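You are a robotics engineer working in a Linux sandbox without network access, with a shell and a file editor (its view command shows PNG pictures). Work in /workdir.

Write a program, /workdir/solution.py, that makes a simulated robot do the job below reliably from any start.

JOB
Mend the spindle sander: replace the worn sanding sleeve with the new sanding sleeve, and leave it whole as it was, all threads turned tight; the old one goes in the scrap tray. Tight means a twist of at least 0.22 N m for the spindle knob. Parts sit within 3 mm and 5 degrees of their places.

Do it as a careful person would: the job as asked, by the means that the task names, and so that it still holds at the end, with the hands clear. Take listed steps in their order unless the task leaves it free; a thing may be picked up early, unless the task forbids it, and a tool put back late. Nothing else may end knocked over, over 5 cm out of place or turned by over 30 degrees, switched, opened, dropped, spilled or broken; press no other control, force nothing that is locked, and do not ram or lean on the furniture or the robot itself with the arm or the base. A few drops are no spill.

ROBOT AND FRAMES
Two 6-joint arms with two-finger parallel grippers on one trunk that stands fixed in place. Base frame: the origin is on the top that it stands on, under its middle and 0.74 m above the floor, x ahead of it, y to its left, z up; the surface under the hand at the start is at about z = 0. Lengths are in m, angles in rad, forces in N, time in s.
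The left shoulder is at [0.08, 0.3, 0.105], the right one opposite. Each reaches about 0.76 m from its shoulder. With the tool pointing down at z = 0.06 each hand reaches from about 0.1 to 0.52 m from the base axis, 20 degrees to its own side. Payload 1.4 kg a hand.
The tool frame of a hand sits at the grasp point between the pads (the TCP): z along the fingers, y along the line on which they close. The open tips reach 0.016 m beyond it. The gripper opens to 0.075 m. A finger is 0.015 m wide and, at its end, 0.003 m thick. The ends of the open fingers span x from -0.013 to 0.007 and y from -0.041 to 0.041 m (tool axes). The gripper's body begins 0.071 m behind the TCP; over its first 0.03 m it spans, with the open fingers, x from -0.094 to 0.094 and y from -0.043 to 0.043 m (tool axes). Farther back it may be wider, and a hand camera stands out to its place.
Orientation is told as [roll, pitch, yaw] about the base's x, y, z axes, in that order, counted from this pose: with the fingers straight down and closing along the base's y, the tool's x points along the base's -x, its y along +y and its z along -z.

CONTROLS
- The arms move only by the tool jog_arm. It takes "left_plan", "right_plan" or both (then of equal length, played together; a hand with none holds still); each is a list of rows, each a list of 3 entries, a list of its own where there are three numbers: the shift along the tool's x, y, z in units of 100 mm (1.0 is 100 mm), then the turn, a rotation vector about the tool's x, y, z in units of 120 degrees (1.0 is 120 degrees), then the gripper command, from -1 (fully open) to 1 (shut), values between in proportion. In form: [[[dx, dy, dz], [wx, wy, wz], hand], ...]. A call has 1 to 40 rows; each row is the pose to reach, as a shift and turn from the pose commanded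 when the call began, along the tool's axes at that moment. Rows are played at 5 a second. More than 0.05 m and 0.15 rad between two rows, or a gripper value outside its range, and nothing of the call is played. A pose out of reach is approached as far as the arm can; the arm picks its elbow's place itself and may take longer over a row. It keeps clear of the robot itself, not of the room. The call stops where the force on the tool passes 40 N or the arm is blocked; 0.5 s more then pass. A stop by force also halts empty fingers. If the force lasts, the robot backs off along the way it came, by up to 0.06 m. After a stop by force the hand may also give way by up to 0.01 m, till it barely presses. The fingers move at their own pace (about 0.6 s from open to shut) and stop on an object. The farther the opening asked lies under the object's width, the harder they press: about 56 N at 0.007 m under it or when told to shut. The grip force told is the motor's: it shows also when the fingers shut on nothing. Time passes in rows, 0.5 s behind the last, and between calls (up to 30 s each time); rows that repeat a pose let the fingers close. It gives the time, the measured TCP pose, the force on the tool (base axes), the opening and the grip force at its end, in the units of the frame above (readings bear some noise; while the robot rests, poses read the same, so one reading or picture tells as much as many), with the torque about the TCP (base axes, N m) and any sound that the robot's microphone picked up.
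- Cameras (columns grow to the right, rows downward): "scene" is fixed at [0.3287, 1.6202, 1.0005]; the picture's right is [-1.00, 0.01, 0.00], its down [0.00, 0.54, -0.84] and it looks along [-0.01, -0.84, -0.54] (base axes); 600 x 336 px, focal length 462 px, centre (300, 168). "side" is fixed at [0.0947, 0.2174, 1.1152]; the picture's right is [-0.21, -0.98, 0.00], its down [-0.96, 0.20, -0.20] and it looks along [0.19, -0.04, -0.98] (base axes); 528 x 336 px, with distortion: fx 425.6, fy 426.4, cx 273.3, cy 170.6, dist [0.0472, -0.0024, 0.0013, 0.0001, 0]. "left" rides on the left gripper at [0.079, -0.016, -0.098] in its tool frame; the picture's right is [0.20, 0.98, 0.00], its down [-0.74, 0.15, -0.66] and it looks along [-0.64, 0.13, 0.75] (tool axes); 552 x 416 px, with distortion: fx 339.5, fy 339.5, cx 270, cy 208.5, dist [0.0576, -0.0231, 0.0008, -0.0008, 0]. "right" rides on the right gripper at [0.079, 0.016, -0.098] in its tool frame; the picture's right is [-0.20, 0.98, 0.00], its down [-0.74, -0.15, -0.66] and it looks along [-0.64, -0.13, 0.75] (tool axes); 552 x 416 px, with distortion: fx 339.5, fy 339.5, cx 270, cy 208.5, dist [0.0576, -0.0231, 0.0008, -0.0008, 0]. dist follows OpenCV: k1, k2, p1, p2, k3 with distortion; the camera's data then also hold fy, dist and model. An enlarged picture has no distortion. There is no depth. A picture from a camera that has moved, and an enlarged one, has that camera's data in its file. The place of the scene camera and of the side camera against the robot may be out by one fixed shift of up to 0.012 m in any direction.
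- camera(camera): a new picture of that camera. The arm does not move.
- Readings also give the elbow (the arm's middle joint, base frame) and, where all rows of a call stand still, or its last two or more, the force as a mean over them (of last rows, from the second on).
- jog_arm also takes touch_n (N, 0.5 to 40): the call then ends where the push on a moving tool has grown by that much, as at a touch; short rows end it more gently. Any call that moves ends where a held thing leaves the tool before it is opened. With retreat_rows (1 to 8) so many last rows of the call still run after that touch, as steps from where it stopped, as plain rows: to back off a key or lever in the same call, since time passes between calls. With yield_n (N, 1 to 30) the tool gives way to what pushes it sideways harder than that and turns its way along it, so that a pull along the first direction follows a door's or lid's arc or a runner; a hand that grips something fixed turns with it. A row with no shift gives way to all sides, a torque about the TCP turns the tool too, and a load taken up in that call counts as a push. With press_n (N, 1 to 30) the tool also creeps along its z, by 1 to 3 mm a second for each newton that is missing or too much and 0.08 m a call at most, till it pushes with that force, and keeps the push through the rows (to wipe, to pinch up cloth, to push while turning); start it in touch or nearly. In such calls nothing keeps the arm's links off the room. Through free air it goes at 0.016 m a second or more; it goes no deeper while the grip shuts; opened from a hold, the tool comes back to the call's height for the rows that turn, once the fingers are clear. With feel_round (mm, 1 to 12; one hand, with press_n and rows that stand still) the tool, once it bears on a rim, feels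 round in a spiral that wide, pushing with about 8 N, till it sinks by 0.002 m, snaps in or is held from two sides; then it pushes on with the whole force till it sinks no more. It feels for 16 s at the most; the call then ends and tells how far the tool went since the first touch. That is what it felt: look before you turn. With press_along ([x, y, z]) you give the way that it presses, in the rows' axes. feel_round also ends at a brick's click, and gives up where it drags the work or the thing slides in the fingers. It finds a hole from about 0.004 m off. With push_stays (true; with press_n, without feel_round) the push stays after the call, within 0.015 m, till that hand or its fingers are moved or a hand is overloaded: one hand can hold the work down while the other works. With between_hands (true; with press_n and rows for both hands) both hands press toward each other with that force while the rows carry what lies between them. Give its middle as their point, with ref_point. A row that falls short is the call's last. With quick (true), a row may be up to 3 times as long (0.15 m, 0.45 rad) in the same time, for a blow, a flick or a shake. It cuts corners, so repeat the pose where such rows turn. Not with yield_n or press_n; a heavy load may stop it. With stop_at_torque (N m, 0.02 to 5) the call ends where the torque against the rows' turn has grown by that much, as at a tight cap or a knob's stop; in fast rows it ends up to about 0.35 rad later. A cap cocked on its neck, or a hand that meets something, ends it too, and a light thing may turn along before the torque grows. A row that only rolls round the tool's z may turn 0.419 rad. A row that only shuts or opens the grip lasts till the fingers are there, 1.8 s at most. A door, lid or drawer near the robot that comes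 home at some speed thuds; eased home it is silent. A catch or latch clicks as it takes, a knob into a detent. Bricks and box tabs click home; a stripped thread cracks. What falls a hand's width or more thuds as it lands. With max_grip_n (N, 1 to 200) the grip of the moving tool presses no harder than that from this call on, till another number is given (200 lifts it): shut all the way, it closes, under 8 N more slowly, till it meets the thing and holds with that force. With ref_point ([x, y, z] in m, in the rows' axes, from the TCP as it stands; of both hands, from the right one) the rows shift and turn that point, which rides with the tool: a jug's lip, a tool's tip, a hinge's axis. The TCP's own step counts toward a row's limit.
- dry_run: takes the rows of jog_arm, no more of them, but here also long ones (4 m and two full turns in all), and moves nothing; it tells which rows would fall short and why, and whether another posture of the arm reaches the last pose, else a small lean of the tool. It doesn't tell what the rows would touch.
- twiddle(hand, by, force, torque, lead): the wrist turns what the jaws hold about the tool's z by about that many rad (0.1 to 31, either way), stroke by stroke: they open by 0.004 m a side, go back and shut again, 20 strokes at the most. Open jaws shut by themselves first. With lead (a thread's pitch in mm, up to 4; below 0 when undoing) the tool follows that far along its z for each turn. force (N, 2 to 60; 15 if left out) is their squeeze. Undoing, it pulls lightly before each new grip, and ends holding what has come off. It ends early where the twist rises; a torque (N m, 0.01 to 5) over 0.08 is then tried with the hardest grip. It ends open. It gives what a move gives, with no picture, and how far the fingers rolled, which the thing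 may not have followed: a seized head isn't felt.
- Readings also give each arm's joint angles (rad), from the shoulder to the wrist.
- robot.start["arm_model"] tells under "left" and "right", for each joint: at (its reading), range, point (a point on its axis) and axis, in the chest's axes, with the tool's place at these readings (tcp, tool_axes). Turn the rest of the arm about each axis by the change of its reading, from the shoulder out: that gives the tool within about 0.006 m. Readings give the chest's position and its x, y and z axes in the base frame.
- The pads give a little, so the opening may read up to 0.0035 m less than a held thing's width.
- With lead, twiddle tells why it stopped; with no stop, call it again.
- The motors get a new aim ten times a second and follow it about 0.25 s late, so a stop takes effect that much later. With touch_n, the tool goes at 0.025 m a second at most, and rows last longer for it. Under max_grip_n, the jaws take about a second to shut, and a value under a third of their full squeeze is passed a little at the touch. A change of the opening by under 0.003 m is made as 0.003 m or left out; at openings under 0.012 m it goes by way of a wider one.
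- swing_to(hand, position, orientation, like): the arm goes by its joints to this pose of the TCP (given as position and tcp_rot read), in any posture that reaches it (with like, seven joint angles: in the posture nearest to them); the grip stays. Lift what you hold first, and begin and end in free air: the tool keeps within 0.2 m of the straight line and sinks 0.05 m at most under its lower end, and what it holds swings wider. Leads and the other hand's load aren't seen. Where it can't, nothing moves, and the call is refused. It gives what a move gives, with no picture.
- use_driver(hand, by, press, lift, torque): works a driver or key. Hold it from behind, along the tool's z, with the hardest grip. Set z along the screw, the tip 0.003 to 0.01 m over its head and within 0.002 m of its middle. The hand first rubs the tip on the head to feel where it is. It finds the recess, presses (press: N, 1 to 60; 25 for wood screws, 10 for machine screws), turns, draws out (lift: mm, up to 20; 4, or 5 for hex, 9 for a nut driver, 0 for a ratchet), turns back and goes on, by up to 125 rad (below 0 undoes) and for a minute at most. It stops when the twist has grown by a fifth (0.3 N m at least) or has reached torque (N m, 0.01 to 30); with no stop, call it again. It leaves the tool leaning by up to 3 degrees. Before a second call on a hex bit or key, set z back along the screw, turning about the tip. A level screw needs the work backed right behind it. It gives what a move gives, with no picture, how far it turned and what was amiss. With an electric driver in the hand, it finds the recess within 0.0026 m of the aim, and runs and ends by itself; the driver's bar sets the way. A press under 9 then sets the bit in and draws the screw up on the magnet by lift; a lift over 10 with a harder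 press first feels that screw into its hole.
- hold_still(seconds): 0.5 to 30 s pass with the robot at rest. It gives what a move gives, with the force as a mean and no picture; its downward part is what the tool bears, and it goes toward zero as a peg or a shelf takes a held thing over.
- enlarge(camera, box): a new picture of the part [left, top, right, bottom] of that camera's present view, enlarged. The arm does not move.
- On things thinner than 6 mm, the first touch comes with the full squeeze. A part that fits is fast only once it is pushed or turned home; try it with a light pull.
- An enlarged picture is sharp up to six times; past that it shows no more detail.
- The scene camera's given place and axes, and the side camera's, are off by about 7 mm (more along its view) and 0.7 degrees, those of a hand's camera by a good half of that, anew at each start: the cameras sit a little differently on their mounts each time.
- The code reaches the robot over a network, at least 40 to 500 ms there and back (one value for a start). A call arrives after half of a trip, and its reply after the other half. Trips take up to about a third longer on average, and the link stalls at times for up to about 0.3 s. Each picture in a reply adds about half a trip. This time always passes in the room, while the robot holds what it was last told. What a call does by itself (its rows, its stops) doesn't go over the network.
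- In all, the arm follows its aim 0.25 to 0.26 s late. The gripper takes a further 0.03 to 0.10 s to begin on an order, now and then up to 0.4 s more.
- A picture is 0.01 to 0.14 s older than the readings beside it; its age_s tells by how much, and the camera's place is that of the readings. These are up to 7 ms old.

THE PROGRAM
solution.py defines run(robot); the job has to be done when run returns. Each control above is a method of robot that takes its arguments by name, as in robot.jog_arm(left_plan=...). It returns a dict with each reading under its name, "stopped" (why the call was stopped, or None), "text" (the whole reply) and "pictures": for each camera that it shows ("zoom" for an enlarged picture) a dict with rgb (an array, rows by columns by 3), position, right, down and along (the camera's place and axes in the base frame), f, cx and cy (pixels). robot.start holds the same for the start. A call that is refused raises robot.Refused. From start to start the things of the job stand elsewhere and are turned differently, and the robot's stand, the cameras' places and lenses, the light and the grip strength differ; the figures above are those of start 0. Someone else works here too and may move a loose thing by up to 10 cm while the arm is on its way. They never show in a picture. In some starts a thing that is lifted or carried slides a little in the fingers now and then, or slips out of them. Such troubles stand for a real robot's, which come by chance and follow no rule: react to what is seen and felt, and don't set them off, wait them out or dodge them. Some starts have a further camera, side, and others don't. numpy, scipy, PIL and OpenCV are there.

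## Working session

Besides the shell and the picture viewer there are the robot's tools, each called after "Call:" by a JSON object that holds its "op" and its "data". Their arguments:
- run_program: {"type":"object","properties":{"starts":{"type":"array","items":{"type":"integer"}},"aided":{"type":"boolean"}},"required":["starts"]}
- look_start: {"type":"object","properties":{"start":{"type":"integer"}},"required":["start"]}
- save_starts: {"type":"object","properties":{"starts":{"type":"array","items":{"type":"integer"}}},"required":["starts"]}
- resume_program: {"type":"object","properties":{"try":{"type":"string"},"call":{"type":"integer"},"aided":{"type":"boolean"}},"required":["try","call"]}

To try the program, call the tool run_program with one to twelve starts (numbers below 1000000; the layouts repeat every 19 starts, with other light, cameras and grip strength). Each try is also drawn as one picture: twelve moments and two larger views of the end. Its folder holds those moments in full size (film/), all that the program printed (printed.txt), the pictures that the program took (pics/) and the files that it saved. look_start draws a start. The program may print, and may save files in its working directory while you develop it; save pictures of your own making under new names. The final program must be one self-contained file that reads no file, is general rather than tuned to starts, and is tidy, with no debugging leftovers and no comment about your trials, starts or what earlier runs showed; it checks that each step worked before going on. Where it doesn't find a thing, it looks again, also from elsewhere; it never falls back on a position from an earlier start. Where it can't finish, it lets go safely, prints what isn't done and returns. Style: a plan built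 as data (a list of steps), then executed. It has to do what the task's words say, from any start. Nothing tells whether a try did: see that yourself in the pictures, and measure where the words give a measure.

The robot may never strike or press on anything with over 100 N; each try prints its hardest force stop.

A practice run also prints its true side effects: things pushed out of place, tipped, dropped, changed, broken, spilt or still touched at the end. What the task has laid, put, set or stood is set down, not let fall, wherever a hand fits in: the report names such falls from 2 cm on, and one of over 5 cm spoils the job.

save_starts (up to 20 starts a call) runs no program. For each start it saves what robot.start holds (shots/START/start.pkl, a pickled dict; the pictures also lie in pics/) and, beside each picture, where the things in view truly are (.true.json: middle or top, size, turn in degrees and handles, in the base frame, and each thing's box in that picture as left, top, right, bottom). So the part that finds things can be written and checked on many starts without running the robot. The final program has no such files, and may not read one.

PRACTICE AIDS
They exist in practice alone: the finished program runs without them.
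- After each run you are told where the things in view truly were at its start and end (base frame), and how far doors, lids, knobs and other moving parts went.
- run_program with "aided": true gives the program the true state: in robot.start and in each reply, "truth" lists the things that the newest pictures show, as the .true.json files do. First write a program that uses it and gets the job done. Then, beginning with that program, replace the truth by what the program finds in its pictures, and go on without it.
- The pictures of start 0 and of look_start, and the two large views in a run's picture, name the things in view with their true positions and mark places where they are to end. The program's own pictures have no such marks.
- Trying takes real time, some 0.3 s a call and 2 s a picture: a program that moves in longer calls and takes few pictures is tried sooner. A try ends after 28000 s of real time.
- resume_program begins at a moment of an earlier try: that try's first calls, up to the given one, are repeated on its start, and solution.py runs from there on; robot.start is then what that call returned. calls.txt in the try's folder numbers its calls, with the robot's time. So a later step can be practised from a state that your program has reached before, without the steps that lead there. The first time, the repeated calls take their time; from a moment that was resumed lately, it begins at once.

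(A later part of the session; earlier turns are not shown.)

```bash
cd /workdir/runs; for f in 040_*/debug.txt; do echo -n "${f:4:10} "; grep " hold " $f | sed -E 's/.*hold \[ *([-0-9.]+) +[-0-9.]+ +([-0-9.]+) *\] (...).*share ([0-9.]+).*/\3 \2(\4)/' | tr '\n' ' ';  grep -A300 "STOP.*torque" $f | awk '/twist/{printf "%s ", $3} /spindle knob/{for(i=1;i<=NF;i++) if($i=="yaw") printf "[%s] ", $(i+1)}'; echo; done; grep -B14 -A14 "not where" 040_start15/debug.txt | cut -c1-180; grep -B12 -A12 "did not get" 040_start22/debug.txt | cut -c1-180;  grep -B5 -A8 "not where" 039_start209/debug.txt | cut -c1-180
```

```text
start1/deb kno 21.8(0.76) was 5.(0.89) wor 34.6(0.75) new 32.4(0.74) was 15.8(0.85) kno 22.7(0.69) [-159.0] 0.26 0.25 0.4 0.28 0.29 0.56 0.48 0.66 [172.0] 
start1009/ kno 23.6(0.74) was 5.(0.86) wor 30.7(0.78) new 33.8(0.74) was 15.8(0.89) kno 21.9(0.59) [-145.0] 0.34 0.26 0.29 0.18 0.21 0.25 0.44 0.65 [-174.0] 
start14/de kno 21.(0.70) was 3.8(0.91) wor 30.7(0.76) new 34.(0.73) was 15.8(0.91) kno 19.9(0.68) [-146.0] 0.15 0.35 0.27 0.3 0.39 0.4 0.48 0.61 0.4 0.42 0.39 0.49 0.44 0.57 0.71 [154.0] 
start15/de kno 22.7(0.81) was 15.2(0.88) wor 32.3(0.72) new 33.5(0.75) was 16.1(0.83) kno 21.9(0.70) [-71.0] 0.3 0.37 0.41 0.45 0.54 0.45 0.59 0.71 [-99.0] 
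start201/d kno 21.9(0.76) was 4.7(0.91) wor 32.7(0.76) new 32.6(0.71) was 14.6(0.84) was 15.6(0.87) kno 21.(0.75) [-144.0] 0.14 0.16 0.3 0.26 0.29 0.38 0.33 0.3 0.52 0.53 0.46 0.39 0.73 [163.0] 
start21/de kno 21.5(0.71) was 5.(0.88) wor 30.9(0.78) new 32.5(0.72) was 15.9(0.84) kno 22.4(0.62) [-157.0] 0.26 0.3 0.38 0.43 0.33 0.58 0.57 0.42 0.67 [168.0] 
start22/de kno 22.3(0.74) was 4.6(0.90) wor 32.3(0.77) new 36.9(0.70) was 16.(0.83) kno 21.4(0.64) [-146.0] 0.32 0.37 0.2 0.55 0.21 0.37 0.32 0.47 0.74 [-179.0] 
start221/d kno 21.6(0.71) was 4.9(0.90) wor 30.(0.80) new 31.4(0.71) was 15.7(0.90) kno 21.6(0.70) [-20.0] 0.31 0.45 0.58 0.71 [-31.0] 
start23/de kno 21.8(0.68) was 5.9(0.85) wor 31.6(0.75) new 34.7(0.75) was 15.6(0.80) was 15.6(0.85) kno 21.2(0.69) [-135.0] 0.26 0.13 0.29 0.1 0.15 0.15 0.13 0.24 0.44 0.62 0.33 0.32 0.65 [173.0] 
start25/de kno 23.3(0.76) was 5.1(0.92) wor 37.2(0.75) new 32.6(0.74) was 16.(0.82) was 16.3(0.84) kno 20.9(0.70) [10.0] 0.25 0.31 0.42 0.31 0.63 0.73 [-11.0] 
start27/de kno 20.6(0.71) was 6.6(0.87) wor 32.9(0.76) new 33.9(0.74) was 15.8(0.89) kno 21.6(0.64) [-170.0] 0.42 0.5 0.67 [-177.0] 
start36/de kno 22.4(0.76) was 4.4(0.88) wor 33.7(0.79) new 34.2(0.79) was 15.5(0.87) kno 21.5(0.68) [-147.0] 0.22 0.34 0.19 0.24 0.11 0.32 0.25 0.52 0.31 0.53 0.39 0.39 0.66 [161.0] 
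   [342] sight right n 165 [ 0.8  0.5 -0.4] [-0.01  0.09 -0.25]
   [342] hold [ 0.2 -0.  16.1] washer share 0.83 n 62 at [272.4 -42.3 118.7] tilt 0.1 err [-0.4 -0.6 -0.2] yaw -90.0 truetilt 0 z [0.119, 0.123]
   [346] settled [-0.3 -0.5 -0. ]
   [347] sight right n 150 [-0.6 -0.6 -0.2] [-0.12 -0.06 -0.03]
   [353] settled [ 0.  -0.1  0.6]
   [359] lower left -0.4 lag [-0.9 -0.4 -0.9] miss [1.2 0.3 0.4]
   [361] lower left 4.2 lag [ 0.2 -0.5  7.6] miss [-0.8  0.2 -4.2]
   [365] sight right n 169 [-0.5  0.6 -0. ] [0.05 0.05 0.14]
   [365] spindle washer share 0.78 n 56 at [271.1 -42.1  58.9] tilt 0.0 err [-0.7 -0.5 -0. ] yaw -90.0 truetilt 0 z [0.059, 0.063]
Done: put the washer back
   [367] plan knob right grip [ 0.  0. 22.] tilt 0 from [ 303.  -143.9   14.6] roll -0.05 to [271.8 -41.6  70. ] roll 1.48
   [371] sight right n 116 [ 1.1 -0.1  1. ] [0.18 0.1  0.04]
   [378] lower left -0.7 lag [-0.3  0.7  1.2] miss [-0.2  0.   0.7]
   [379] search knob share 0.00 n 25 at [ 298.1 -133.9   14.9] tilt 0.2 err [ 31.7 -27.4   0.2] yaw 166.0 truetilt 0 z [0.014, 0.042]
put the knob back: the knob is not where it should be
   [385] sight right n 161 [-0.5  0.1  0.1] [-0.02 -0.16  0.12]
   [385] spindle knob share 0.00 n 17 at [272.1 -41.9  64.6] tilt 0.1 err [ 5.7 64.7 49.8] yaw 166.0 truetilt 0 z [0.014, 0.042]
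   [385] search knob share 0.98 n 64 at [ 265.8 -106.9   14.1] tilt 0.2 err [-0.6 -0.4 -0.6] yaw 166.0 truetilt 0 z [0.014, 0.042]
   [388] sight right n 147 [-1.2 -1.3 -1.8] [-0.29  0.06 -0.28]
   [390] plan knob right grip [ 0.  0. 22.] tilt 0 from [ 266.  -106.2   13.9] roll -1.81 to [271.8 -41.6  70. ] roll 1.48
   [394] sight right n 97 [0.8 0.5 2. ] [ 0.32 -0.15  0.24]
   [400] lower left 0.6 lag [-0.3  1.   1.2] miss [-0.4  0.4 -0.6]
   [403] closed right on knob 0.031
   [408] sight right n 112 [-0.6  0.3 -1.5] [-0.14  0.11 -0.28]
   [408] hold [ 1.2  0.4 21.9] knob share 0.70 n 25 at [270.9 -42.8 119.6] tilt 0.8 err [ 0.3 -1.1 -1.2] yaw -1.0 truetilt 0 z [0.12, 0.148]
   [409] settled [0.2 0.1 1.5]
   [410] sight right n 124 [-0.3 -0.6 -0.2] [-0.02 -0.16  0.  ]
   [415] settled [0.2 0.2 0.3]
   [418] lower left -0.2 lag [-1.2 -1.5 -0.1] miss [0.3 0.4 0.2]
   [386] settled [-1.   0.2 -1. ]
   [387] sight right n 139 [-0.2 -0.8  0.5] [-0.13 -0.12  0.07]
   [393] settled [-0.1  0.3  0.6]
   [396] lower left 0.4 lag [ 1.3 -1.7  2.5] miss [-0.5  0.6 -0.4]
   [398] stroke roll -1.56 z 0.0903 w 0.0312
   [400] comes off False
   [404] sight right n 144 [0.6 0.8 0.1] [0.08 0.19 0.13]
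   [404] spindle knob share 0.78 n 56 at [272.5 -37.3  69.6] tilt 0.0 err [-0.6  0.5 -1.2] yaw 97.0 truetilt 0 z [0.07, 0.098]
Done: put the knob back
   [406] sight right n 161 [-0.8 -0.9 -0.7] [-0.04 -0.1  -0.3 ]
   [406] spindle knob share 0.71 n 40 at [273.3 -38.4  69.2] tilt 0.0 err [ 0.2 -0.5 -1.5] yaw 97.0 truetilt 0 z [0.07, 0.098]
   [408] lower left 23.2 lag [ 0.8 -0.8  3.5] miss [ -0.9  -0.3 -23.2]
tighten the knob: the fingers did not get down to the knob
   [414] sight right n 149 [-0.2  0.2  0.6] [-0.28 -0.04  0.46]
   [414] spindle knob share 0.92 n 56 at [272.6 -38.3  69.3] tilt 0.1 err [-0.5 -0.5 -1.5] yaw 97.0 truetilt 0 z [0.07, 0.098]
   [417] sight right n 98 [ 0.2 -0.2 -0.8] [ 0.07  0.07 -0.09]
   [417] spindle knob share 0.95 n 64 at [272.1 -38.2  69.1] tilt 0.1 err [-1.  -0.3 -1.6] yaw 97.0 truetilt 0 z [0.07, 0.098]
   [421] sight right n 162 [0.1 0.4 0.1] [ 0.23 -0.28 -0.2 ]
   [421] spindle knob share 0.77 n 46 at [273.4 -38.4  69.4] tilt 0.0 err [ 0.3 -0.6 -1.3] yaw 97.0 truetilt 0 z [0.07, 0.098]
   [426] lower left 0.7 lag [ 1.3 -0.6  3.6] miss [-0.1 -0.4 -0.7]
   [427] settled [-0.3  0.9 -0.8]
   [428] closed right on knob 0.0308
   [430] stroke roll -1.56 z 0.0913 w 0.0308
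   [433] sight right n 146 [ 0.1 -0.3  0.1] [-0.06  0.07 -0.09]
   [433] spindle knob share 0.78 n 43 at [273.2 -38.3  68.6] tilt 0.0 err [ 0.2 -0.5 -1.1] yaw -82.0 truetilt 0 z [0.069, 0.097]
Done: put the washer back
   [330] plan knob left grip [ 0.  0. 22.] tilt 0 from [228.9  66.3  14.5] roll -0.06 to [269.1 164.4  70. ] roll 1.68
   [334] sight left n 86 [-0.7  0.6 -0.4] [ 0.44 -0.08 -0.04]
   [340] lower left 0.3 lag [-0.1 -1.1  1.2] miss [-0.   0.5 -0.3]
   [341] search knob share 0.20 n 11 at [216.9  54.   11.9] tilt 0.1 err [-68.6 -20.2  -2.9] yaw 169.0 truetilt 0 z [0.014, 0.042]
put the knob back: the knob is not where it should be
   [346] sight left n 225 [-0.1 -1.2  0.2] [-0.28 -0.27 -0.07]
   [346] spindle knob share 0.00 n 2 at [269.1 163.3  62.6] tilt 0.0 err [-16.4  89.1  47.8] yaw 169.0 truetilt 0 z [0.014, 0.042]
   [346] search knob share 0.97 n 57 at [285.1  73.9  13.8] tilt 0.1 err [-0.4 -0.3 -1. ] yaw 169.0 truetilt 0 z [0.014, 0.042]
   [349] sight left n 97 [-0.4  0.3 -0.2] [0.44 0.11 0.33]
   [354] plan knob left grip [ 0.  0. 22.] tilt 0 from [285.7  74.8  14.6] roll -0.23 to [269.1 164.4  70. ] roll 1.16
   [358] sight left n 86 [ 0.1 -0.6  0.1] [-0.07  0.13 -0.29]
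   [364] lower left 0.6 lag [ 0.4 -0.9  2.1] miss [-0.  -0.3 -0.6]
   [367] closed left on knob 0.0312
```

```bash
cd /workdir; ls; cat mk.sh; wc -l src/*; cat src/p4_arm.py
```

```text
dev
mk.sh
pics
runs
shots
solution.py
src
start0
#!/bin/bash
# usage: mk.sh [final | REPLAY UPTO]
cd /workdir
if [ "$1" = final ]; then cat src/p*.py > solution.py; exit; fi
cat src/p*.py dev/harness.py > solution.py
if [ -n "$1" ]; then echo "REPLAY, UPTO = '$1', $2" >> solution.py; else echo "REPLAY, UPTO = None, 0" >> solution.py; fi
echo "NOSIDE, VERBOSE, PROBE = ${NOSIDE:-False}, ${VERBOSE:-False}, ${PROBE:-False}" >> solution.py
echo "DROP = ${DROP:-None}" >> solution.py
echo "STOP = \"${STOP}\"" >> solution.py
  124 src/p1_geometry.py
  227 src/p2_vision.py
  243 src/p3_things.py
  283 src/p4_arm.py
  500 src/p5_job.py
   45 src/p6_plan.py
 1422 total
# ------------------------------------------------------------------------------ arms

OPEN = 0.075
TIPS_CLEAR, LOAD_CLEAR = 0.104, 0.086       # heights for travelling over the spindle
CONTACT = 0.0045                            # a hand that stays this far above its aim bears on something

# The outline of an open finger, and the corners of the palm and of the hand camera, in the tool frame.
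FINGER = np.array([[-94, 64, -57], [-48.23, 39.6, -34.19], [-16.41, 37.47, 0.91], [-3.84, 37.45, 14.83],
                   [6.32, 37.47, 14.87], [7.12, 40.04, 15.31], [7.16, 44.91, -12.22], [7.16, 63.65, -56.97]]) / 1000
PALM = np.array(list(product((-0.04, 0.004), (-0.09, 0, 0.09), [-0.06])))
CAMERA = np.array(list(product((0.07, 0.1), (-0.03, 0.03), (-0.088, -0.11))))


class Trouble(Exception):
    """Something went otherwise than planned."""


def fingers(opening):
    finger = FINGER + (opening - OPEN) / 2 * Y
    return finger, finger * [1, -1, 1]


def finger_edges(eye):
    return joined([line_edges(a, b, side * unit(np.cross(b - a, a - eye)), count, -LIGHT)
                   for side, corners in zip((1, -1), fingers(OPEN))
                   for a, b, count in zip(corners[1:], corners[2:], (10, 10, 5, 2, 12, 10))])


def hand_points(opening):
    """Points on the hand camera and round the inner and outer faces of the fingers."""
    inner = np.linspace(FINGER[:-1], FINGER[1:], 4).reshape(-1, 3)
    outer = inner * (X + Z) + np.interp(inner[:, 2:], FINGER[:4:-1, 2], FINGER[:4:-1, 1]) * Y
    finger = np.r_[inner, outer] + (opening - OPEN) / 2 * Y
    return np.r_[CAMERA, finger, finger * [1, -1, 1]]


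def lifted(pose, part=None, hold=None):
    """The tool's pose, raised till the hand, and a part that it holds so, pass over everything."""
    lowest = pose.place(hand_points(OPEN))[:, 2].min()
    if part is None:
        return pose + max(TIPS_CLEAR - lowest, 0) * Z
    return pose + max(LOAD_CLEAR - min(lowest, part.span(pose @ hold)[0]), 0) * Z


def drawn_back(pose):
    """The tool's pose, so far back along the fingers that the hand camera sees what they would grip."""
    return pose @ Pose(-min(0.07, (lifted(pose).p - pose.p)[2]) * Z)


class Arm:
    """One arm, commanded in true poses: what the readings miss is learnt from the hand camera."""
    JOINTS = [0, 1, 3, 4, 5, 6]
    # The errors are six joint offsets, a shift of the foot and the sag of four joints.
    USUAL = np.r_[np.zeros(9), 0.035, 0, 0.07, 0.04]
    SPREAD = np.r_[0.05, np.full(5, 0.035), 0.02, 0.02, 0.01, 0.04, 0.03, 0.06, 0.04]

    def __init__(self, robot, name):
        self.robot, self.name = robot, name
        model, chest = robot.start["arm_model"][name], np.array(robot.start["chest position"])
        self.zero, self.limits, points, axes = (np.array(model[key])[self.JOINTS]
                                                for key in ("at", "range", "point", "axis"))
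        self.points, self.axes = points + chest, unit(axes)
        self.tool = Pose(model["tcp"] + chest, squared_up(np.transpose(model["tool_axes"])))
        self.errors, self.trim, self.sightings = np.zeros(13), np.zeros(6), []
        self.grip, self.load = -1.0, None
        self.hold = self.first_hold = Pose()        # the load's pose in the tool frame, now and as it was taken
        self.note(robot.start)
        self.aim = self.joints
        view = View(robot.start["pictures"][name])
        seen = view.snap(finger_edges, self.read(self.joints), [0.004] * 3 + [0.005] * 3,
                         (30, 20, 12, 6, 3), view.pose.p)
        self.mount = seen.pose.inverse() @ view.pose

    # Kinematics

    def chain(self, joints):
        """The tool's pose as the robot reckons it, with the joints' axes and a point on each."""
        link, axes, points = Pose(), [], []
        for axis, point, R in zip(self.axes, self.points, turn(self.axes * (joints - self.zero)[:, None])):
            axes.append(link.R @ axis)
            points.append(link.place(point))
            link = link @ Pose(point - R @ point, R)
        return link @ self.tool, np.array(axes), np.array(points)

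    def read(self, joints):
        return self.chain(joints)[0]

    def modelled(self, joints, errors):
        tool, axes, points = self.chain(joints)
        errors = errors + self.USUAL
        levers = dot(axes, np.cross(Z, tool.place(-0.12 * Z) - points))
        return self.read(joints + errors[:6] + levers * np.r_[0, errors[9:], 0]) + errors[6:9]

    def true(self, joints):
        return self.modelled(joints, self.errors).nudged(self.trim)

    def solve(self, pose, joints, forward=None, margin=0.04):
        """From a guess, the joint angles that come nearest to a pose, above all to its position."""
        low, high = self.limits.T + [[margin], [-margin]]
        joints, weights = np.clip(joints, low, high), np.repeat([1, 0.03], 3)
        for _ in range(15):
            tool, axes, points = self.chain(joints)
            J = np.c_[np.cross(axes, tool.p - points), axes] * weights
            miss = (forward or self.true)(joints).change_to(pose) * weights
            step = lsq_linear(J.T, miss, np.clip([low - joints, high - joints], -0.4, 0.4), "bvls").x
            joints = joints + step
            if norm(step) < 2e-4:
                break
        return joints

    def posture(self, pose):
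        swing, roll = bearing(pose.p - self.foot) * self.axes[0, 2], self.roll(pose) * self.axes[-1, 2]
        return self.solve(pose, np.array([swing, 0.3, 1.6, 1.2, pi / 2, roll]))

    def meets(self, joints, pose, lean=0.15):
        miss = self.true(joints).change_to(pose)
        return norm(miss[:3]) < 0.003 and norm(miss[3:]) < lean

    def reaches(self, *poses):
        """Whether it can go through these poses, the last one exactly, with room to spare round its own body."""
        stops = [self.aim]
        for pose in poses:
            stops.append(self.posture(pose))
            if not self.meets(stops[-1], pose, 0.01 if pose is poses[-1] else 0.06):
                return False
        stops += [np.clip(stops[-1] + [0, 0, 0.02, -0.02, 0, roll], *self.limits.T * 0.98) for roll in (-0.14, 0.14)]
        path = np.concatenate([np.linspace(a, b, 7)[1:] for a, b in zip(stops, stops[1:])])
        return "fall short" not in self.robot.dry_run(**self.rows(path))["text"]

    def roll(self, pose):
        """How far the hand is turned from facing away from the arm's foot."""
        return wrap(bearing(np.cross(pose.R[:, 1], Z)) - bearing(pose.p - self.foot))

    def facing(self, point, roll=0.0, tilt=0.0):
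        return Pose(point, tool_axes(bearing(point - self.foot) + roll, tilt))

    @property
    def foot(self):
        return (self.points[0] + self.errors[6:9]) * FLAT

    @property
    def pose(self):
        return self.true(self.joints)

    @property
    def aimed(self):
        return self.true(self.aim)

    # Sensing

    def note(self, reply):
        angles, position, rotation, self.opening = (
            reply[f"{self.name}_{key}"] for key in ("joint angles", "position", "tcp_rot", "gripper_width"))
        pose = Pose(position, Rotation.from_euler("xyz", rotation).as_matrix() @ DOWN)
        self.joints = self.solve(pose, np.array(angles)[self.JOINTS], self.read, -0.1)

    def view(self):
        view = View(self.robot.camera(camera=self.name)["pictures"][self.name]).seen_from(self.pose @ self.mount)
        for outline in (*fingers(self.opening), PALM):
            view.blank(self.pose.place(outline))
        return view

    def twist(self):
        """The torque about the upright that the hand bears at rest."""
        return self.robot.hold_still(seconds=0.5)[f"{self.name}_torque"][2]

    def learn(self, pose):
        """Takes in where the tool has been seen to be."""
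        def misses(errors):
            return np.concatenate([self.modelled(joints, errors).change_to(seen) / np.repeat([0.002, 0.008], 3)
                                   for joints, seen in self.sightings])

        if all(norm(self.joints - joints) > 0.15 for joints, _ in self.sightings):
            self.sightings.append((self.joints, pose))
            self.errors = robust_fit(misses, self.errors, self.SPREAD, 1, 30 if len(self.sightings) < 4 else 3)
        self.trim = self.modelled(self.joints, self.errors).change_to(pose)

    # Moving

    def rows(self, path):
        steps = (self.read(self.aim).inverse() @ self.read(joints) for joints in path)
        return {f"{self.name}_plan": [[list(step.p * 10), list(turn_of(step.R) / (2 * pi / 3)), self.grip]
                                      for step in steps]}

    def play(self, path, **options):
        """Goes through these joint angles; tells whether a limit among the options ended that."""
        for first in range(0, len(path), 40):
            part = path[first:first + 40]
            reply = self.robot.jog_arm(**self.rows(part), **options)
            self.note(reply)
            stop, short = reply["stopped"], "out of reach" in reply["text"]
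            self.aim = self.joints if stop or short else part[-1]
            if self.load and (self.opening < self.load.width / 3 or "left the tool" in str(stop)):
                self.load.pose, self.load.fallen = (self.pose @ self.hold).at_height(0), True
                name, self.load, self.hold = self.load.name, None, Pose()
                raise Trouble(f"the {name} slipped out of the fingers")
            if short or stop and "stop_at_torque" not in options:
                raise Trouble(stop or f"the {self.name} arm falls short")
            if stop:
                return True
        return False

    def follow(self, poses, **options):
        path = [self.aim]
        for pose in poses:
            path.append(self.solve(pose, path[-1]))
            if not self.meets(path[-1], pose):
                raise Trouble(f"the {self.name} arm does not reach")
        return self.play(path[1:], **options)

    def move(self, pose, step=0.02):
        """In a straight line."""
        start = self.aimed
        change = start.change_to(pose)
        count = int(max(norm(change[:3]) / step, norm(change[3:]) / 0.13)) + 1
        self.follow([start.nudged(change * (i + 1) / count) for i in range(count)])

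    def spin(self, angle, centre, rise=0.0, **options):
        """About the upright through a centre."""
        start, count = self.aimed, int(abs(angle) / 0.13) + 1
        return self.follow([start.turned(share * angle * Z, centre) + share * rise * Z
                            for share in np.arange(1, count + 1) / count], **options)

    def aloft(self, pose):
        return lifted(pose, self.load, self.hold)

    def rise(self):
        top = self.aloft(self.aimed)
        if top.p[2] > self.aimed.p[2] + 0.004:
            self.move(top, 0.012)

    def travel(self, pose):
        """Rises and goes by the joints to hover over a pose."""
        self.rise()
        start, end = self.aim, self.posture(self.aloft(pose))
        poses = [self.true(joints) for joints in np.linspace(start, end, 11)]
        changes = np.array([a.change_to(b) for a, b in zip(poses, poses[1:])])
        count = int(10 * max(norm(changes[:, :3], axis=1).max() / 0.025, norm(changes[:, 3:], axis=1).max() / 0.12))
        path = np.linspace(start, end, count + 2)[1:]
        self.play([self.solve(self.aloft(self.true(joints)), joints) for joints in path])

    def miss(self, pose):
        """How far the held part's foot, or else the TCP, is from where it would be in that pose."""
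        return (pose @ self.hold).p - (self.pose @ self.hold).p

    def settle(self, pose, tolerance=0.0006):
        """Goes to a pose nearby and makes up for the joints' softness and friction."""
        self.move(pose)
        for _ in range(5):
            if norm(self.miss(pose)) < tolerance:
                break
            self.move(self.aimed + 0.8 * self.miss(pose))

    def lower(self, pose, step=0.008):
        """Goes down to a pose or till something bears the hand; gives the height still left."""
        slack = (self.pose.p - self.aimed.p)[2].clip(-0.001, 0.001)
        for _ in range(40):
            miss = self.miss(pose)
            if miss[2] > -0.0008 or (self.pose.p - self.aimed.p)[2] - slack > CONTACT:
                break
            self.move(self.aimed + np.maximum(miss, [-1, -1, -step]) * [0.6, 0.6, 1], 0.004)
        return -self.miss(pose)[2]

    def ease(self, press=0.001):
        """Bears only lightly on what is under it."""
        self.move(self.aimed.at_height(self.pose.p[2] - press))

    def open(self, opening=OPEN):
        self.load, self.hold, self.grip = None, Pose(), 1 - 2 * min(opening, OPEN) / OPEN
        if abs(self.opening - opening) > 0.003:
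            self.play([self.aim] * 3)

    def close_on(self, part):
        self.grip = 1.0
        self.play([self.aim] * 3, max_grip_n=part.force)
        if abs(self.opening - part.width) > 0.004:
            self.open(self.opening + 0.02)
            raise Trouble(f"the fingers missed the {part.name}")
        hold = self.pose.inverse() @ part.pose
        self.load = part
        self.hold = self.first_hold = hold + -part.middle(hold) * Y
```

```bash
cd /workdir; cat src/p5_job.py src/p6_plan.py
```

```text
# ------------------------------------------------------------------------------ the job

LOOK_HEIGHT = 0.145
HANDY = 0.28                # at this distance from its foot an arm can lean its hand most freely
GAP = 0.026                 # by which the open fingers are wider than a part
SNUG, TIGHT = 0.4, 0.65     # N m; the second is well over what is asked for, as the wrist's friction is in it
SPOTS = np.array(list(product((-0.033, 0.033), (-0.1, 0.1), [PLATE_TOP])))      # for parts, on the plate
TRIES = np.r_[np.zeros((2, 3)), ring(0.0012, 4), ring(0.0022, 6)]               # to find a hole


class Job:
    def __init__(self, robot):
        self.robot = robot
        self.arms = [Arm(robot, name) for name in ("left", "right")]
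        self.sander = Sander("sander", RED, ((0.3, 3), (-0.5, 0.2), (-4, 4)), 0.25)
        self.tray = Tray("scrap tray", YELLOW, ((-0.05, 0.45), (-3, -0.5), (-4, 4)), 0.15)
        self.new = Sleeve("new sleeve", RED, ((0.33, 3), (-0.8, 0.1), (-4, 4)), 0.3)
        self.worn = Sleeve("worn sleeve", -LIGHT, ((-0.08, 0.33), (-0.5, 0.12), (-4, -0.2)), 0.6)
        self.washer = Washer("washer", GREY, ((-0.13, 0.16), (-0.22, 0.15), (-1.1, 4)), 0.6)
        self.knob = Knob("knob", -LIGHT, ((-0.18, 0.22), (-0.35, 0.18), (-4, -0.5)), 0.7)
        self.parts = [self.new, self.worn, self.washer, self.knob]
        self.roll = 0.0     # of the wrist, for taking and laying things

    # What is where

    @property
    def spindle(self):
        return self.sander.pose.p

    @property
    def worker(self):
        return self.nearest_arm(self.spindle)

    def nearest_arm(self, place):
        return min(self.arms, key=lambda arm: apart(arm.foot, place))

    def on_spindle(self, place):
        return self.sander.pose is not None and apart(place, self.spindle) < 0.01

    def within(self, thing, half, places):
        if thing.pose is None:
            return np.zeros(len(places), bool)
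        return np.all(abs(thing.pose.inverse().place(places)[:, :2]) < half, axis=1)

    def in_tray(self, part):
        return self.within(self.tray, TRAY_HALF, part.middle(part.pose)[None])[0]

    def level(self, places):
        """The height of what would bear a part at these places."""
        return np.select([self.within(self.sander, PLATE_HALF, places), self.within(self.tray, TRAY_HALF, places)],
                         [PLATE_TOP, TRAY_FLOOR])

    def heights(self, places, around):
        """How high things stand at these places, apart from those at the point gripped."""
        rim = (self.within(self.tray, np.add(TRAY_HALF, 0.005), places)
               & ~self.within(self.tray, np.add(TRAY_HALF, -0.009), places))
        plate = self.within(self.sander, np.add(PLATE_HALF, 0.005), places)
        heights = np.select([rim, plate], [TRAY_RIM, PLATE_TOP], self.level(places))
        posts = [(self.spindle, 0.019, DRUM_TOP), (self.spindle, 0.004, ROD_TOP)]
        posts += [(part.middle(part.pose), part.radius, part.span(part.pose)[1]) for part in self.parts if part.pose]
        for middle, radius, top in posts:
            if apart(middle, around) > 0.01:
                heights = np.maximum(heights, (top + 0.006) * (apart(places, middle) < radius + 0.006))
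        return heights

    def free_spots(self, part, arm):
        """Spots on the plate that no other part is on, the handiest for that arm first."""
        others = [other.middle(other.pose) for other in self.parts if other is not part and other.pose]
        spots = [spot for spot in self.sander.pose.place(SPOTS) if all(apart(spot, at) > 0.055 for at in others)]
        return [Pose(spot) for spot in sorted(spots, key=lambda spot: abs(apart(spot, arm.foot) - HANDY))]

    def tray_spots(self):
        spots = np.array([(0, 0, 0), *product((-0.035, 0.035), (-0.02, 0.02), [0])])
        return [Pose(spot).at_height(TRAY_FLOOR) for spot in self.tray.pose.place(spots)]

    # Looking

    def look(self, arm):
        """A picture from the hand; where it shows the plate, that corrects the arm's pose."""
        view = arm.view()
        if arm.sightings:
            close = len(arm.sightings) > 2
            spread = [0.002] * 3 + [0.007] * 3 if close else [0.008] * 3 + [0.03] * 3
            fit = view.snap(plate_edges, self.sander.pose, spread, (13, 9, 6, 4, 3)[close:], arm.pose.p)
            if fit.count >= 80:
                arm.learn(self.sander.pose @ fit.pose.inverse() @ arm.pose)
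        return view.seen_from(arm.pose @ arm.mount)

    def sight_gap(self, eye, places):
        """How near to the spindle's axis the lines of sight to these places pass."""
        shares = [np.maximum(z - places[..., 2:], 0) / (eye - places)[..., 2:] for z in (0, 0.035, DRUM_TOP, ROD_TOP)]
        return apart(places + np.array(shares) * (eye - places), self.spindle).min(0)

    def search(self, thing, view, middle, half):
        def level(places):
            """Leaves out places under the arms or beyond their reach, and those that the spindle hides."""
            heights = self.level(places)
            hidden = self.sight_gap(view.pose.p, places + heights[:, None] * Z) < 0.015
            reach = np.min([apart(places, arm.foot) for arm in self.arms], axis=0)
            return np.where(hidden | (reach < 0.075) | (reach > 0.6), np.nan, heights)

        return thing.search(view, middle, half, level if thing in self.parts else lambda places: 0)

    def fit_on_spindle(self, part, view):
        low = min(part.seat, Knob.tight)
        spread = [0.001, 0.001, (part.mouth - low) / 2 + 0.002, 0.005, 0.005, 3.4 / part.grips_round]
        return part.tinted(view, part.fit(view, Pose(self.spindle + (low + part.mouth) / 2 * Z), spread))

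    def sees(self, thing, view, place, half=0.16):
        """Whether the thing shows near a place. If so, its pose is noted."""
        fits = []
        if thing.pose and apart(thing.pose.p, place) < 0.02:
            fits.append(thing.refine(view, thing.pose))
        if thing in self.parts and apart(place, self.spindle) < half:
            fits.append(self.fit_on_spindle(thing, view))
        if best_fit(fits).share < 0.7 and (half > 0.01 or not self.on_spindle(place)):
            fits.append(self.search(thing, view, place, half))
        fit = best_fit(fits)
        if fit.share >= thing.enough:
            thing.pose = fit.pose
        return fit.share >= thing.enough

    def viewpoints(self, arm, place, radius):
        """Ever new poses from which the hand camera sees a thing this big ahead of the fingers, the best first."""
        def cost(pose):
            x, y, z = (pose @ arm.mount).inverse().place(place)
            return norm([x / 2, y + 0.42 * z - 0.8 * radius]) / max(z, 0.01) + z

        toward, taken = bearing(place - arm.foot), [arm.pose]
        poses = [arm.facing(arm.foot + distance * heading(toward + aside) + LOOK_HEIGHT * Z, roll, tilt)
                 for distance, aside, roll, tilt in product((0.15, 0.2, 0.25, 0.3), (0, 0.35, -0.35),
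                                                            (0, 0.7, -0.7, 1.4, -1.4), (0, 0.25, 0.5))]
        for pose in sorted(poses, key=cost)[:60]:
            new = all(pose.angle_to(old) > 0.5 or apart(pose.p, old.p) > 0.1 for old in taken)
            if new and pose.p[0] > 0.1 and arm.reaches(pose):
                taken.append(pose)
                yield pose

    def hints(self, thing):
        """Where to look, and how often: where it was, where the fixed cameras see it, and then all over."""
        if thing.pose:
            yield thing.pose.p, 5
        self.park()
        views = [View(self.robot.camera(camera=name)["pictures"][name])
                 for name in self.robot.start["pictures"] if name not in ("left", "right")]
        fits = [self.search(thing, view, 0.3 * X, 0.7) for view in views]
        yield from ((fit.pose.p, 2) for fit in sorted(fits, key=lambda fit: -fit.share) if fit.share > 0.2)
        for arm in self.arms:
            inward = -np.sign(arm.foot[1])
            for angle, distance in ((0.9, 0.3), (1, 0.14), (0.3, 0.36), (0, 0.16), (-0.4, 0.3), (-1, 0.2)):
                yield arm.foot + distance * heading(inward * angle), 1

    def sights(self, thing, place, half, looks):
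        """Whether the nearer hand sees the thing round a place in one of so many looks."""
        arm = self.nearest_arm(place)
        self.park(but=arm)
        for pose in islice(self.viewpoints(arm, place, thing.radius), looks):
            arm.travel(pose)
            if self.sees(thing, self.look(arm), place, half):
                return True
        return False

    def locate(self, thing):
        """Finds a thing with a hand camera, and makes sure of it from another side."""
        for place, looks in self.hints(thing):
            if self.sights(thing, place, 0.16, looks) and self.sights(thing, thing.pose.p, 0.05, 3):
                return
        raise Trouble(f"the {thing.name} is nowhere to be seen")

    def meet_plate(self, arm):
        """A hand's first sight of the plate. That of the nearer hand fixes the frame for all the rest."""
        fit = self.search(self.sander, arm.view(), self.spindle, 0.12)
        if fit.count >= 80 and fit.share >= self.sander.enough:
            if not any(other.sightings for other in self.arms):
                self.sander.pose = fit.pose.upright().at_height(0)
            seen = min((fit.pose @ end for end in swept(Pose(), 2 * pi, pi)), key=self.sander.pose.angle_to)
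            arm.learn(self.sander.pose @ seen.inverse() @ arm.pose)

    def calibrate(self):
        """Lets each hand look at the plate from several sides."""
        for arm in sorted(self.arms, key=lambda arm: apart(arm.foot, self.spindle)):
            away = unit(self.spindle - arm.foot)
            distance = min(apart(self.spindle, arm.foot) - 0.02, 0.32)
            for back, roll, tilt in ((0.04, 0, 0), (0, -0.6, 0), (0.05, 0, 0.3), (0, 0.6, 0)):
                self.go(arm, arm.facing(arm.foot + (distance - back) * away + LOOK_HEIGHT * Z, roll, tilt))
                (self.look if arm.sightings else self.meet_plate)(arm)
            if len(arm.sightings) < 3:
                raise Trouble(f"the {arm.name} hand does not see the plate well enough")
        for part, z in ((self.worn, Sleeve.seat), (self.washer, Washer.seat), (self.knob, Knob.tight)):
            part.pose = self.sander.pose.at_height(z)

    # Handling

    def park(self, but=None):
        for arm in self.arms:
            pose = arm.facing(arm.foot + 0.18 * heading(0.4 * np.sign(arm.foot[1])) + 0.155 * Z)
            if arm is not but and norm(arm.pose.p - pose.p) > 0.03:
                arm.travel(pose)

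    def go(self, arm, pose):
        self.park(but=arm)
        arm.travel(pose)

    def handiest(self, arm, part, poses, grip, roll, leeway=0.0):
        """Of the part's poses at which the arm has room to grip it so and to lift it, the one nearest that roll."""
        for pose in sorted(poses, key=lambda pose: abs(arm.roll(pose @ grip) - roll)):
            tool = pose @ grip
            if tool.R[2, 2] > -0.5 or abs(tool.R[2, 1]) > 0.13 or abs(arm.roll(tool)) > 2.2:
                continue
            back = drawn_back(tool)
            hand = np.concatenate([at.place(hand_points(part.width + GAP)) for at in (tool, back)])
            sunk = max(self.level(part.middle(pose)[None])[0] - part.span(pose)[0], 0)
            if np.any(hand[:, 2] + sunk + leeway < self.heights(hand, part.middle(pose)) - 0.005):
                continue
            if arm.reaches(lifted(back), back, lifted(tool, part, grip.inverse()), tool):
                return pose
        return None

    def target(self, arm, part, places, grip):
        """The pose to give a part at the first of these places that the arm can bring it to."""
        for place in places:
            if self.on_spindle(place.p) and -grip.R[2, 2] < np.cos(part.steepest):
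                continue
            roll = self.roll
            if part is self.knob and self.on_spindle(place.p):
                roll = pi / 2       # leaves a half turn for the thread
            elif abs(place.R[2, 2]) < 0.5:
                roll = pi * (grip.R[2, 0] < 0)      # its top toward the arm, which can then stand it up
            elif place.R[2, 2] < 0:
                roll = 0.33         # lets the arm take it from the side and lay it over
            poses = [place.turned(yaw * Z, part.middle(place)) for yaw in np.arange(24) * pi / 12]
            pose = self.handiest(arm, part, poses, grip, roll, part.leeway)
            if pose:
                return pose
        return None

    def destination(self, arm, places):
        """The same for the part in the hand, which has to go somewhere."""
        pose = self.target(arm, arm.load, places, arm.hold.inverse())
        if pose is None:
            raise Trouble(f"the {arm.name} arm finds no place for the {arm.load.name}")
        return pose

    def plan(self, part, arms, places):
        """An arm, the part's frame and the grip in it to take it by, and its pose at one of the places."""
        for arm in sorted(arms, key=lambda arm: max(apart(arm.foot, pose.p) for pose in [part.pose] + places[:1])):
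            self.park(but=arm)
            for hold in part.holds:
                grip = part.grip(*hold)
                start = self.handiest(arm, part, part.alike(part.pose), grip, self.roll)
                end = start and self.target(arm, part, places, grip)
                if end:
                    return arm, start, grip, end
        return None

    def confirm(self, arm, part, pose, near):
        """The part's frame nearest to a pose, as the hand sees it now."""
        if self.sees(part, self.look(arm), part.middle(pose), near):
            part.pose = min(part.alike(part.pose), key=pose.angle_to)
            if part.pose.angle_to(pose) < 0.5:
                return part.pose
        raise Trouble(f"the {part.name} is not where it should be")

    def pick(self, arm, part, start, grip):
        back = drawn_back(start @ grip)
        self.go(arm, back)
        arm.open(part.width + GAP)
        arm.move(back)
        start = self.confirm(arm, part, start, 0.02)
        arm.move((start @ grip).at_height(arm.pose.p[2]))
        arm.move((start @ grip).at_height(min(part.span(start)[1] + 0.026, arm.pose.p[2])))
        if arm.lower(start @ grip) > 0.006:
            raise Trouble(f"the fingers did not get down to the {part.name}")
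        if self.on_spindle(start.p) or self.sight_gap((arm.pose @ arm.mount).p, part.middle(start)) > 0.03:
            start = self.confirm(arm, part, start, 0.006)
        arm.move(arm.aimed + arm.miss(start @ grip) * FLAT)
        arm.close_on(part)
        self.lift(arm)

    def lift(self, arm):
        arm.move(arm.aimed + 0.014 * Z, 0.004)
        if (arm.aimed.p - arm.pose.p)[2] > 0.008:
            name = arm.load.name
            self.release(arm)
            raise Trouble(f"the {name} is stuck")
        arm.rise()

    def measure_hold(self, arm):
        """Looks at how the part lies in the fingers."""
        part, view = arm.load, self.look(arm).seen_from(arm.mount)
        fit = part.fit(view, arm.first_hold, [0.004, 0.001, 0.014, 0.02, 0.3, 0.02])
        if fit.share < part.enough:
            swung = part.fit(view, arm.first_hold, [0.012, 0.001, 0.014, 0.02, 0.8, 0.02])
            fit = swung if swung.share > fit.share + 0.2 else fit
        if fit.share < 0.85 * part.enough:
            raise Trouble(f"the {part.name} lies askew in the fingers")
        arm.hold = fit.pose

    def set_down(self, arm, end):
        part, tool = arm.load, end @ arm.hold.inverse()
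        arm.move(tool.at_height(arm.pose.p[2]))
        arm.move(tool + 0.04 * Z)
        if arm.lower(tool + 0.006 * Z) > 0.014:
            raise Trouble(f"something is in the way of the {part.name}")
        arm.lower(tool + -0.012 * Z, 0.004)
        self.release(arm)
        part.pose = end

    def release(self, arm):
        part = arm.load
        part.pose = arm.pose @ arm.hold
        arm.ease()
        arm.open(part.width + GAP)
        arm.move(drawn_back(arm.aimed), 0.012)

    def insert(self, arm, end):
        """Lowers the held part onto the spindle, and tries again a little aside where it jams."""
        part = arm.load
        for aside in TRIES:
            above = end.at_height(part.mouth + 0.004) + aside
            arm.move(above @ arm.hold.inverse() + 0.045 * Z)
            self.measure_hold(arm)      # up here no mirror image of it merges with its outline
            tool = above @ arm.hold.inverse()
            arm.settle(tool, 0.0015)
            self.look(arm)
            arm.settle(tool)
            left = arm.lower(tool + -min(0.016, above.p[2] - part.seat) * Z, 0.003)
            if part is self.knob and left < 0.0045 and self.engage(arm):
                return
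            if part is not self.knob and left < 0.003 and arm.lower(end @ arm.hold.inverse() + -0.005 * Z) < 0.008:
                return
            arm.move(arm.aimed.at_height(tool.p[2] + 0.002))
        raise Trouble(f"the {part.name} does not go onto the spindle")

    def put(self, arm, end):
        part = arm.load
        self.go(arm, end @ arm.hold.inverse())
        if self.on_spindle(end.p):
            self.insert(arm, end)
            self.release(arm)
        else:
            self.measure_hold(arm)
            self.set_down(arm, end)
        self.confirm(arm, part, end, 0.01)
        part.upset = part.pose.R[2, 2] < 0.9

    def fetch(self, part, arms, places):
        """Gets the part into one of these hands, ready for one of the places; gives the arm and the pose there.

        Where no grip serves both ends, the part is first stood on the plate, or else laid there, and taken anew.
        """
        for _ in range(6):
            spots = [spot for spot in self.free_spots(part, self.nearest_arm(places[0].p))
                     if apart(spot.p, part.middle(part.pose)) > 0.02]
            plan = direct = self.plan(part, arms, places)
            plan = plan or self.plan(part, self.arms, spots)
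            plan = plan or self.plan(part, self.arms, [spot @ rest for rest in part.lying() for spot in spots])
            if plan is None:
                break
            arm, start, grip, end = plan
            self.pick(arm, part, start, grip)
            if direct:
                return arm, end
            self.put(arm, end)
        raise Trouble(f"no arm can bring the {part.name} to its place")

    def lay_aside(self, part):
        arm, spots = self.worker, self.free_spots(part, self.worker)
        if arm.load:
            self.put(arm, self.destination(arm, spots))
        elif apart(part.middle(part.pose), self.spindle) < 0.075:
            self.put(*self.fetch(part, [arm], spots))

    def mount(self, part):
        if not self.on_spindle(part.pose.p) or part.pose.p[2] > part.seat + 0.002:
            self.put(*self.fetch(part, [self.worker], [Pose(self.spindle + part.seat * Z)]))

    def scrap(self, part, tray):
        fallen, part.fallen = part.fallen, False
        if self.in_tray(part) and not fallen:
            return
        arm, end = self.fetch(part, self.arms, self.tray_spots())
        self.go(arm, end @ arm.hold.inverse())
        if not self.sees(tray, self.look(arm), end.p, 0.12):
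            raise Trouble("the scrap tray is not where it was")
        self.put(arm, self.destination(arm, self.tray_spots()))
        if not (self.sees(tray, self.look(arm), tray.pose.p, 0.03) and self.in_tray(part)):
            raise Trouble(f"the {part.name} is not seen in the scrap tray")

    # The thread

    def grip_knob(self, roll):
        """Closes on the knob on the spindle, between the lobes that bring the wrist nearest that roll."""
        arm, knob = self.worker, self.knob
        grip = knob.grip(*knob.holds[0])
        arm.open(0.06)
        if not self.on_spindle(arm.pose.p):
            self.go(arm, arm.facing(self.spindle, roll))
        arm.spin(roll - arm.roll(arm.aimed), self.spindle)
        fit = self.fit_on_spindle(knob, self.look(arm))
        if fit.share < knob.enough:
            raise Trouble("the knob is not seen on the spindle")
        poses = knob.alike(Pose(self.spindle, fit.pose.upright().R).at_height(fit.pose.p[2]))
        knob.pose = min((pose for pose in poses if abs(arm.roll(pose @ grip)) < 2),
                        key=lambda pose: abs(arm.roll(pose @ grip) - roll))
        tool = knob.pose @ grip
        if arm.pose.p[2] > tool.p[2] + 0.004:
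            arm.move(tool.at_height(arm.aimed.p[2]))
            if arm.lower(tool) > 0.003:
                raise Trouble("the fingers did not get down to the knob")
        arm.settle(tool, 0.002)
        arm.close_on(knob)
        return arm

    def stroke(self, arm, roll, **options):
        angle = roll - arm.roll(arm.aimed)
        return arm.spin(angle, self.spindle, PITCH * angle / (2 * pi), **options)

    def comes_off(self, arm):
        """Pulls lightly on the knob."""
        height, aimed = arm.pose.p[2], arm.aimed
        arm.move(aimed.at_height(height + 0.01), 0.004)
        if arm.pose.p[2] > height + 0.0025:
            return True
        arm.move(aimed.at_height(height))
        return False

    def unscrew(self, knob):
        if not self.on_spindle(knob.pose.p):
            return
        for _ in range(24):
            arm = self.grip_knob(-pi / 2)
            self.stroke(arm, pi / 2)
            if self.comes_off(arm):
                self.lift(arm)
                return
        raise Trouble("the knob does not come off")

    def engage(self, arm):
        """Gives the knob its first half turn; tells whether the thread took."""
        arm.ease(0.0025)
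        self.stroke(arm, -pi / 2)
        if not self.comes_off(arm):
            return True
        self.stroke(arm, pi / 2)
        return False

    def run_down(self, knob):
        self.mount(knob)
        for _ in range(24):
            arm = self.grip_knob(pi / 2)
            arm.ease()
            if self.stroke(arm, -pi / 2, stop_at_torque=SNUG):
                return
        raise Trouble("the knob does not come down")

    def tighten(self, knob):
        """Turns the knob on bit by bit till it bears the full torque at rest."""
        self.run_down(knob)
        arm, twist = self.grip_knob(pi / 2), 0
        arm.ease()
        while twist < TIGHT and arm.roll(arm.aimed) > -pi / 2:
            arm.spin(-0.08, self.spindle)
            twist = arm.twist()
        self.release(arm)
        if twist < TIGHT:
            raise Trouble("the knob does not get tight")
        if self.confirm(arm, knob, knob.pose, 0.01).p[2] > knob.tight + 0.0025:
            self.unscrew(knob)
            raise Trouble("the knob jams before it is down")
        print(f"The knob bears {twist:.2f} N m.")

    # After trouble

    def clear_hand(self, arm):
        """Lets go of what sits on the spindle, and sets any other load down."""
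        part = arm.load
        if part:
            foot = (arm.pose @ arm.hold).p
            if self.on_spindle(foot) and foot[2] < part.mouth - 0.002:
                self.release(arm)
            else:
                origin = [] if self.on_spindle(part.pose.p) else [part.pose]
                end = self.destination(arm, self.free_spots(part, arm) + origin)
                self.go(arm, end @ arm.hold.inverse())
                self.set_down(arm, end)
        elif arm.grip > 0:
            arm.open(arm.opening + GAP)
        arm.rise()
        arm.open()

    def recover(self, things):
        """Empties the hands and looks for these things afresh."""
        for arm in self.arms:
            self.clear_hand(arm)
        for thing in things:
            thing.upset = True
            self.locate(thing)


# ------------------------------------------------------------------------------ the plan

ATTEMPTS = (0, 0, -0.8, 0.8, 0, -0.4, 0.4, 0)      # the roll of the wrist in each attempt at a step


def steps(job):
    """Each step is its name, its action and the things that it acts on."""
    return [
        ("find the sander", job.locate, job.sander),
        ("calibrate the hands on its plate", job.calibrate),
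        ("find the scrap tray", job.locate, job.tray),
        ("find the new sleeve", job.locate, job.new),
        ("unscrew the knob", job.unscrew, job.knob),
        ("lay the knob aside", job.lay_aside, job.knob),
        ("lay the washer aside", job.lay_aside, job.washer),
        ("put the worn sleeve in the scrap tray", job.scrap, job.worn, job.tray),
        ("put the new sleeve on the drum", job.mount, job.new),
        ("put the washer back", job.mount, job.washer),
        ("put the knob back", job.mount, job.knob),
        ("tighten the knob", job.tighten, job.knob),
        ("take the hands away", job.park),
    ]


def succeeds(job, name, action, *things):
    for attempt, roll in enumerate(ATTEMPTS):
        job.roll = roll
        try:
            if attempt:
                job.recover(things)
            action(*things)
            return True
        except (Trouble, job.robot.Refused) as trouble:
            print(f"{name}: {trouble}")
    return False


def run(robot):
    job = Job(robot)
    plan = steps(job)
    while plan and succeeds(job, *plan[0]):
        print("Done:", plan.pop(0)[0])
    if plan:
        succeeds(job, "let go", job.recover, [])
        print("Not done:", "; ".join(step[0] for step in plan))
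```

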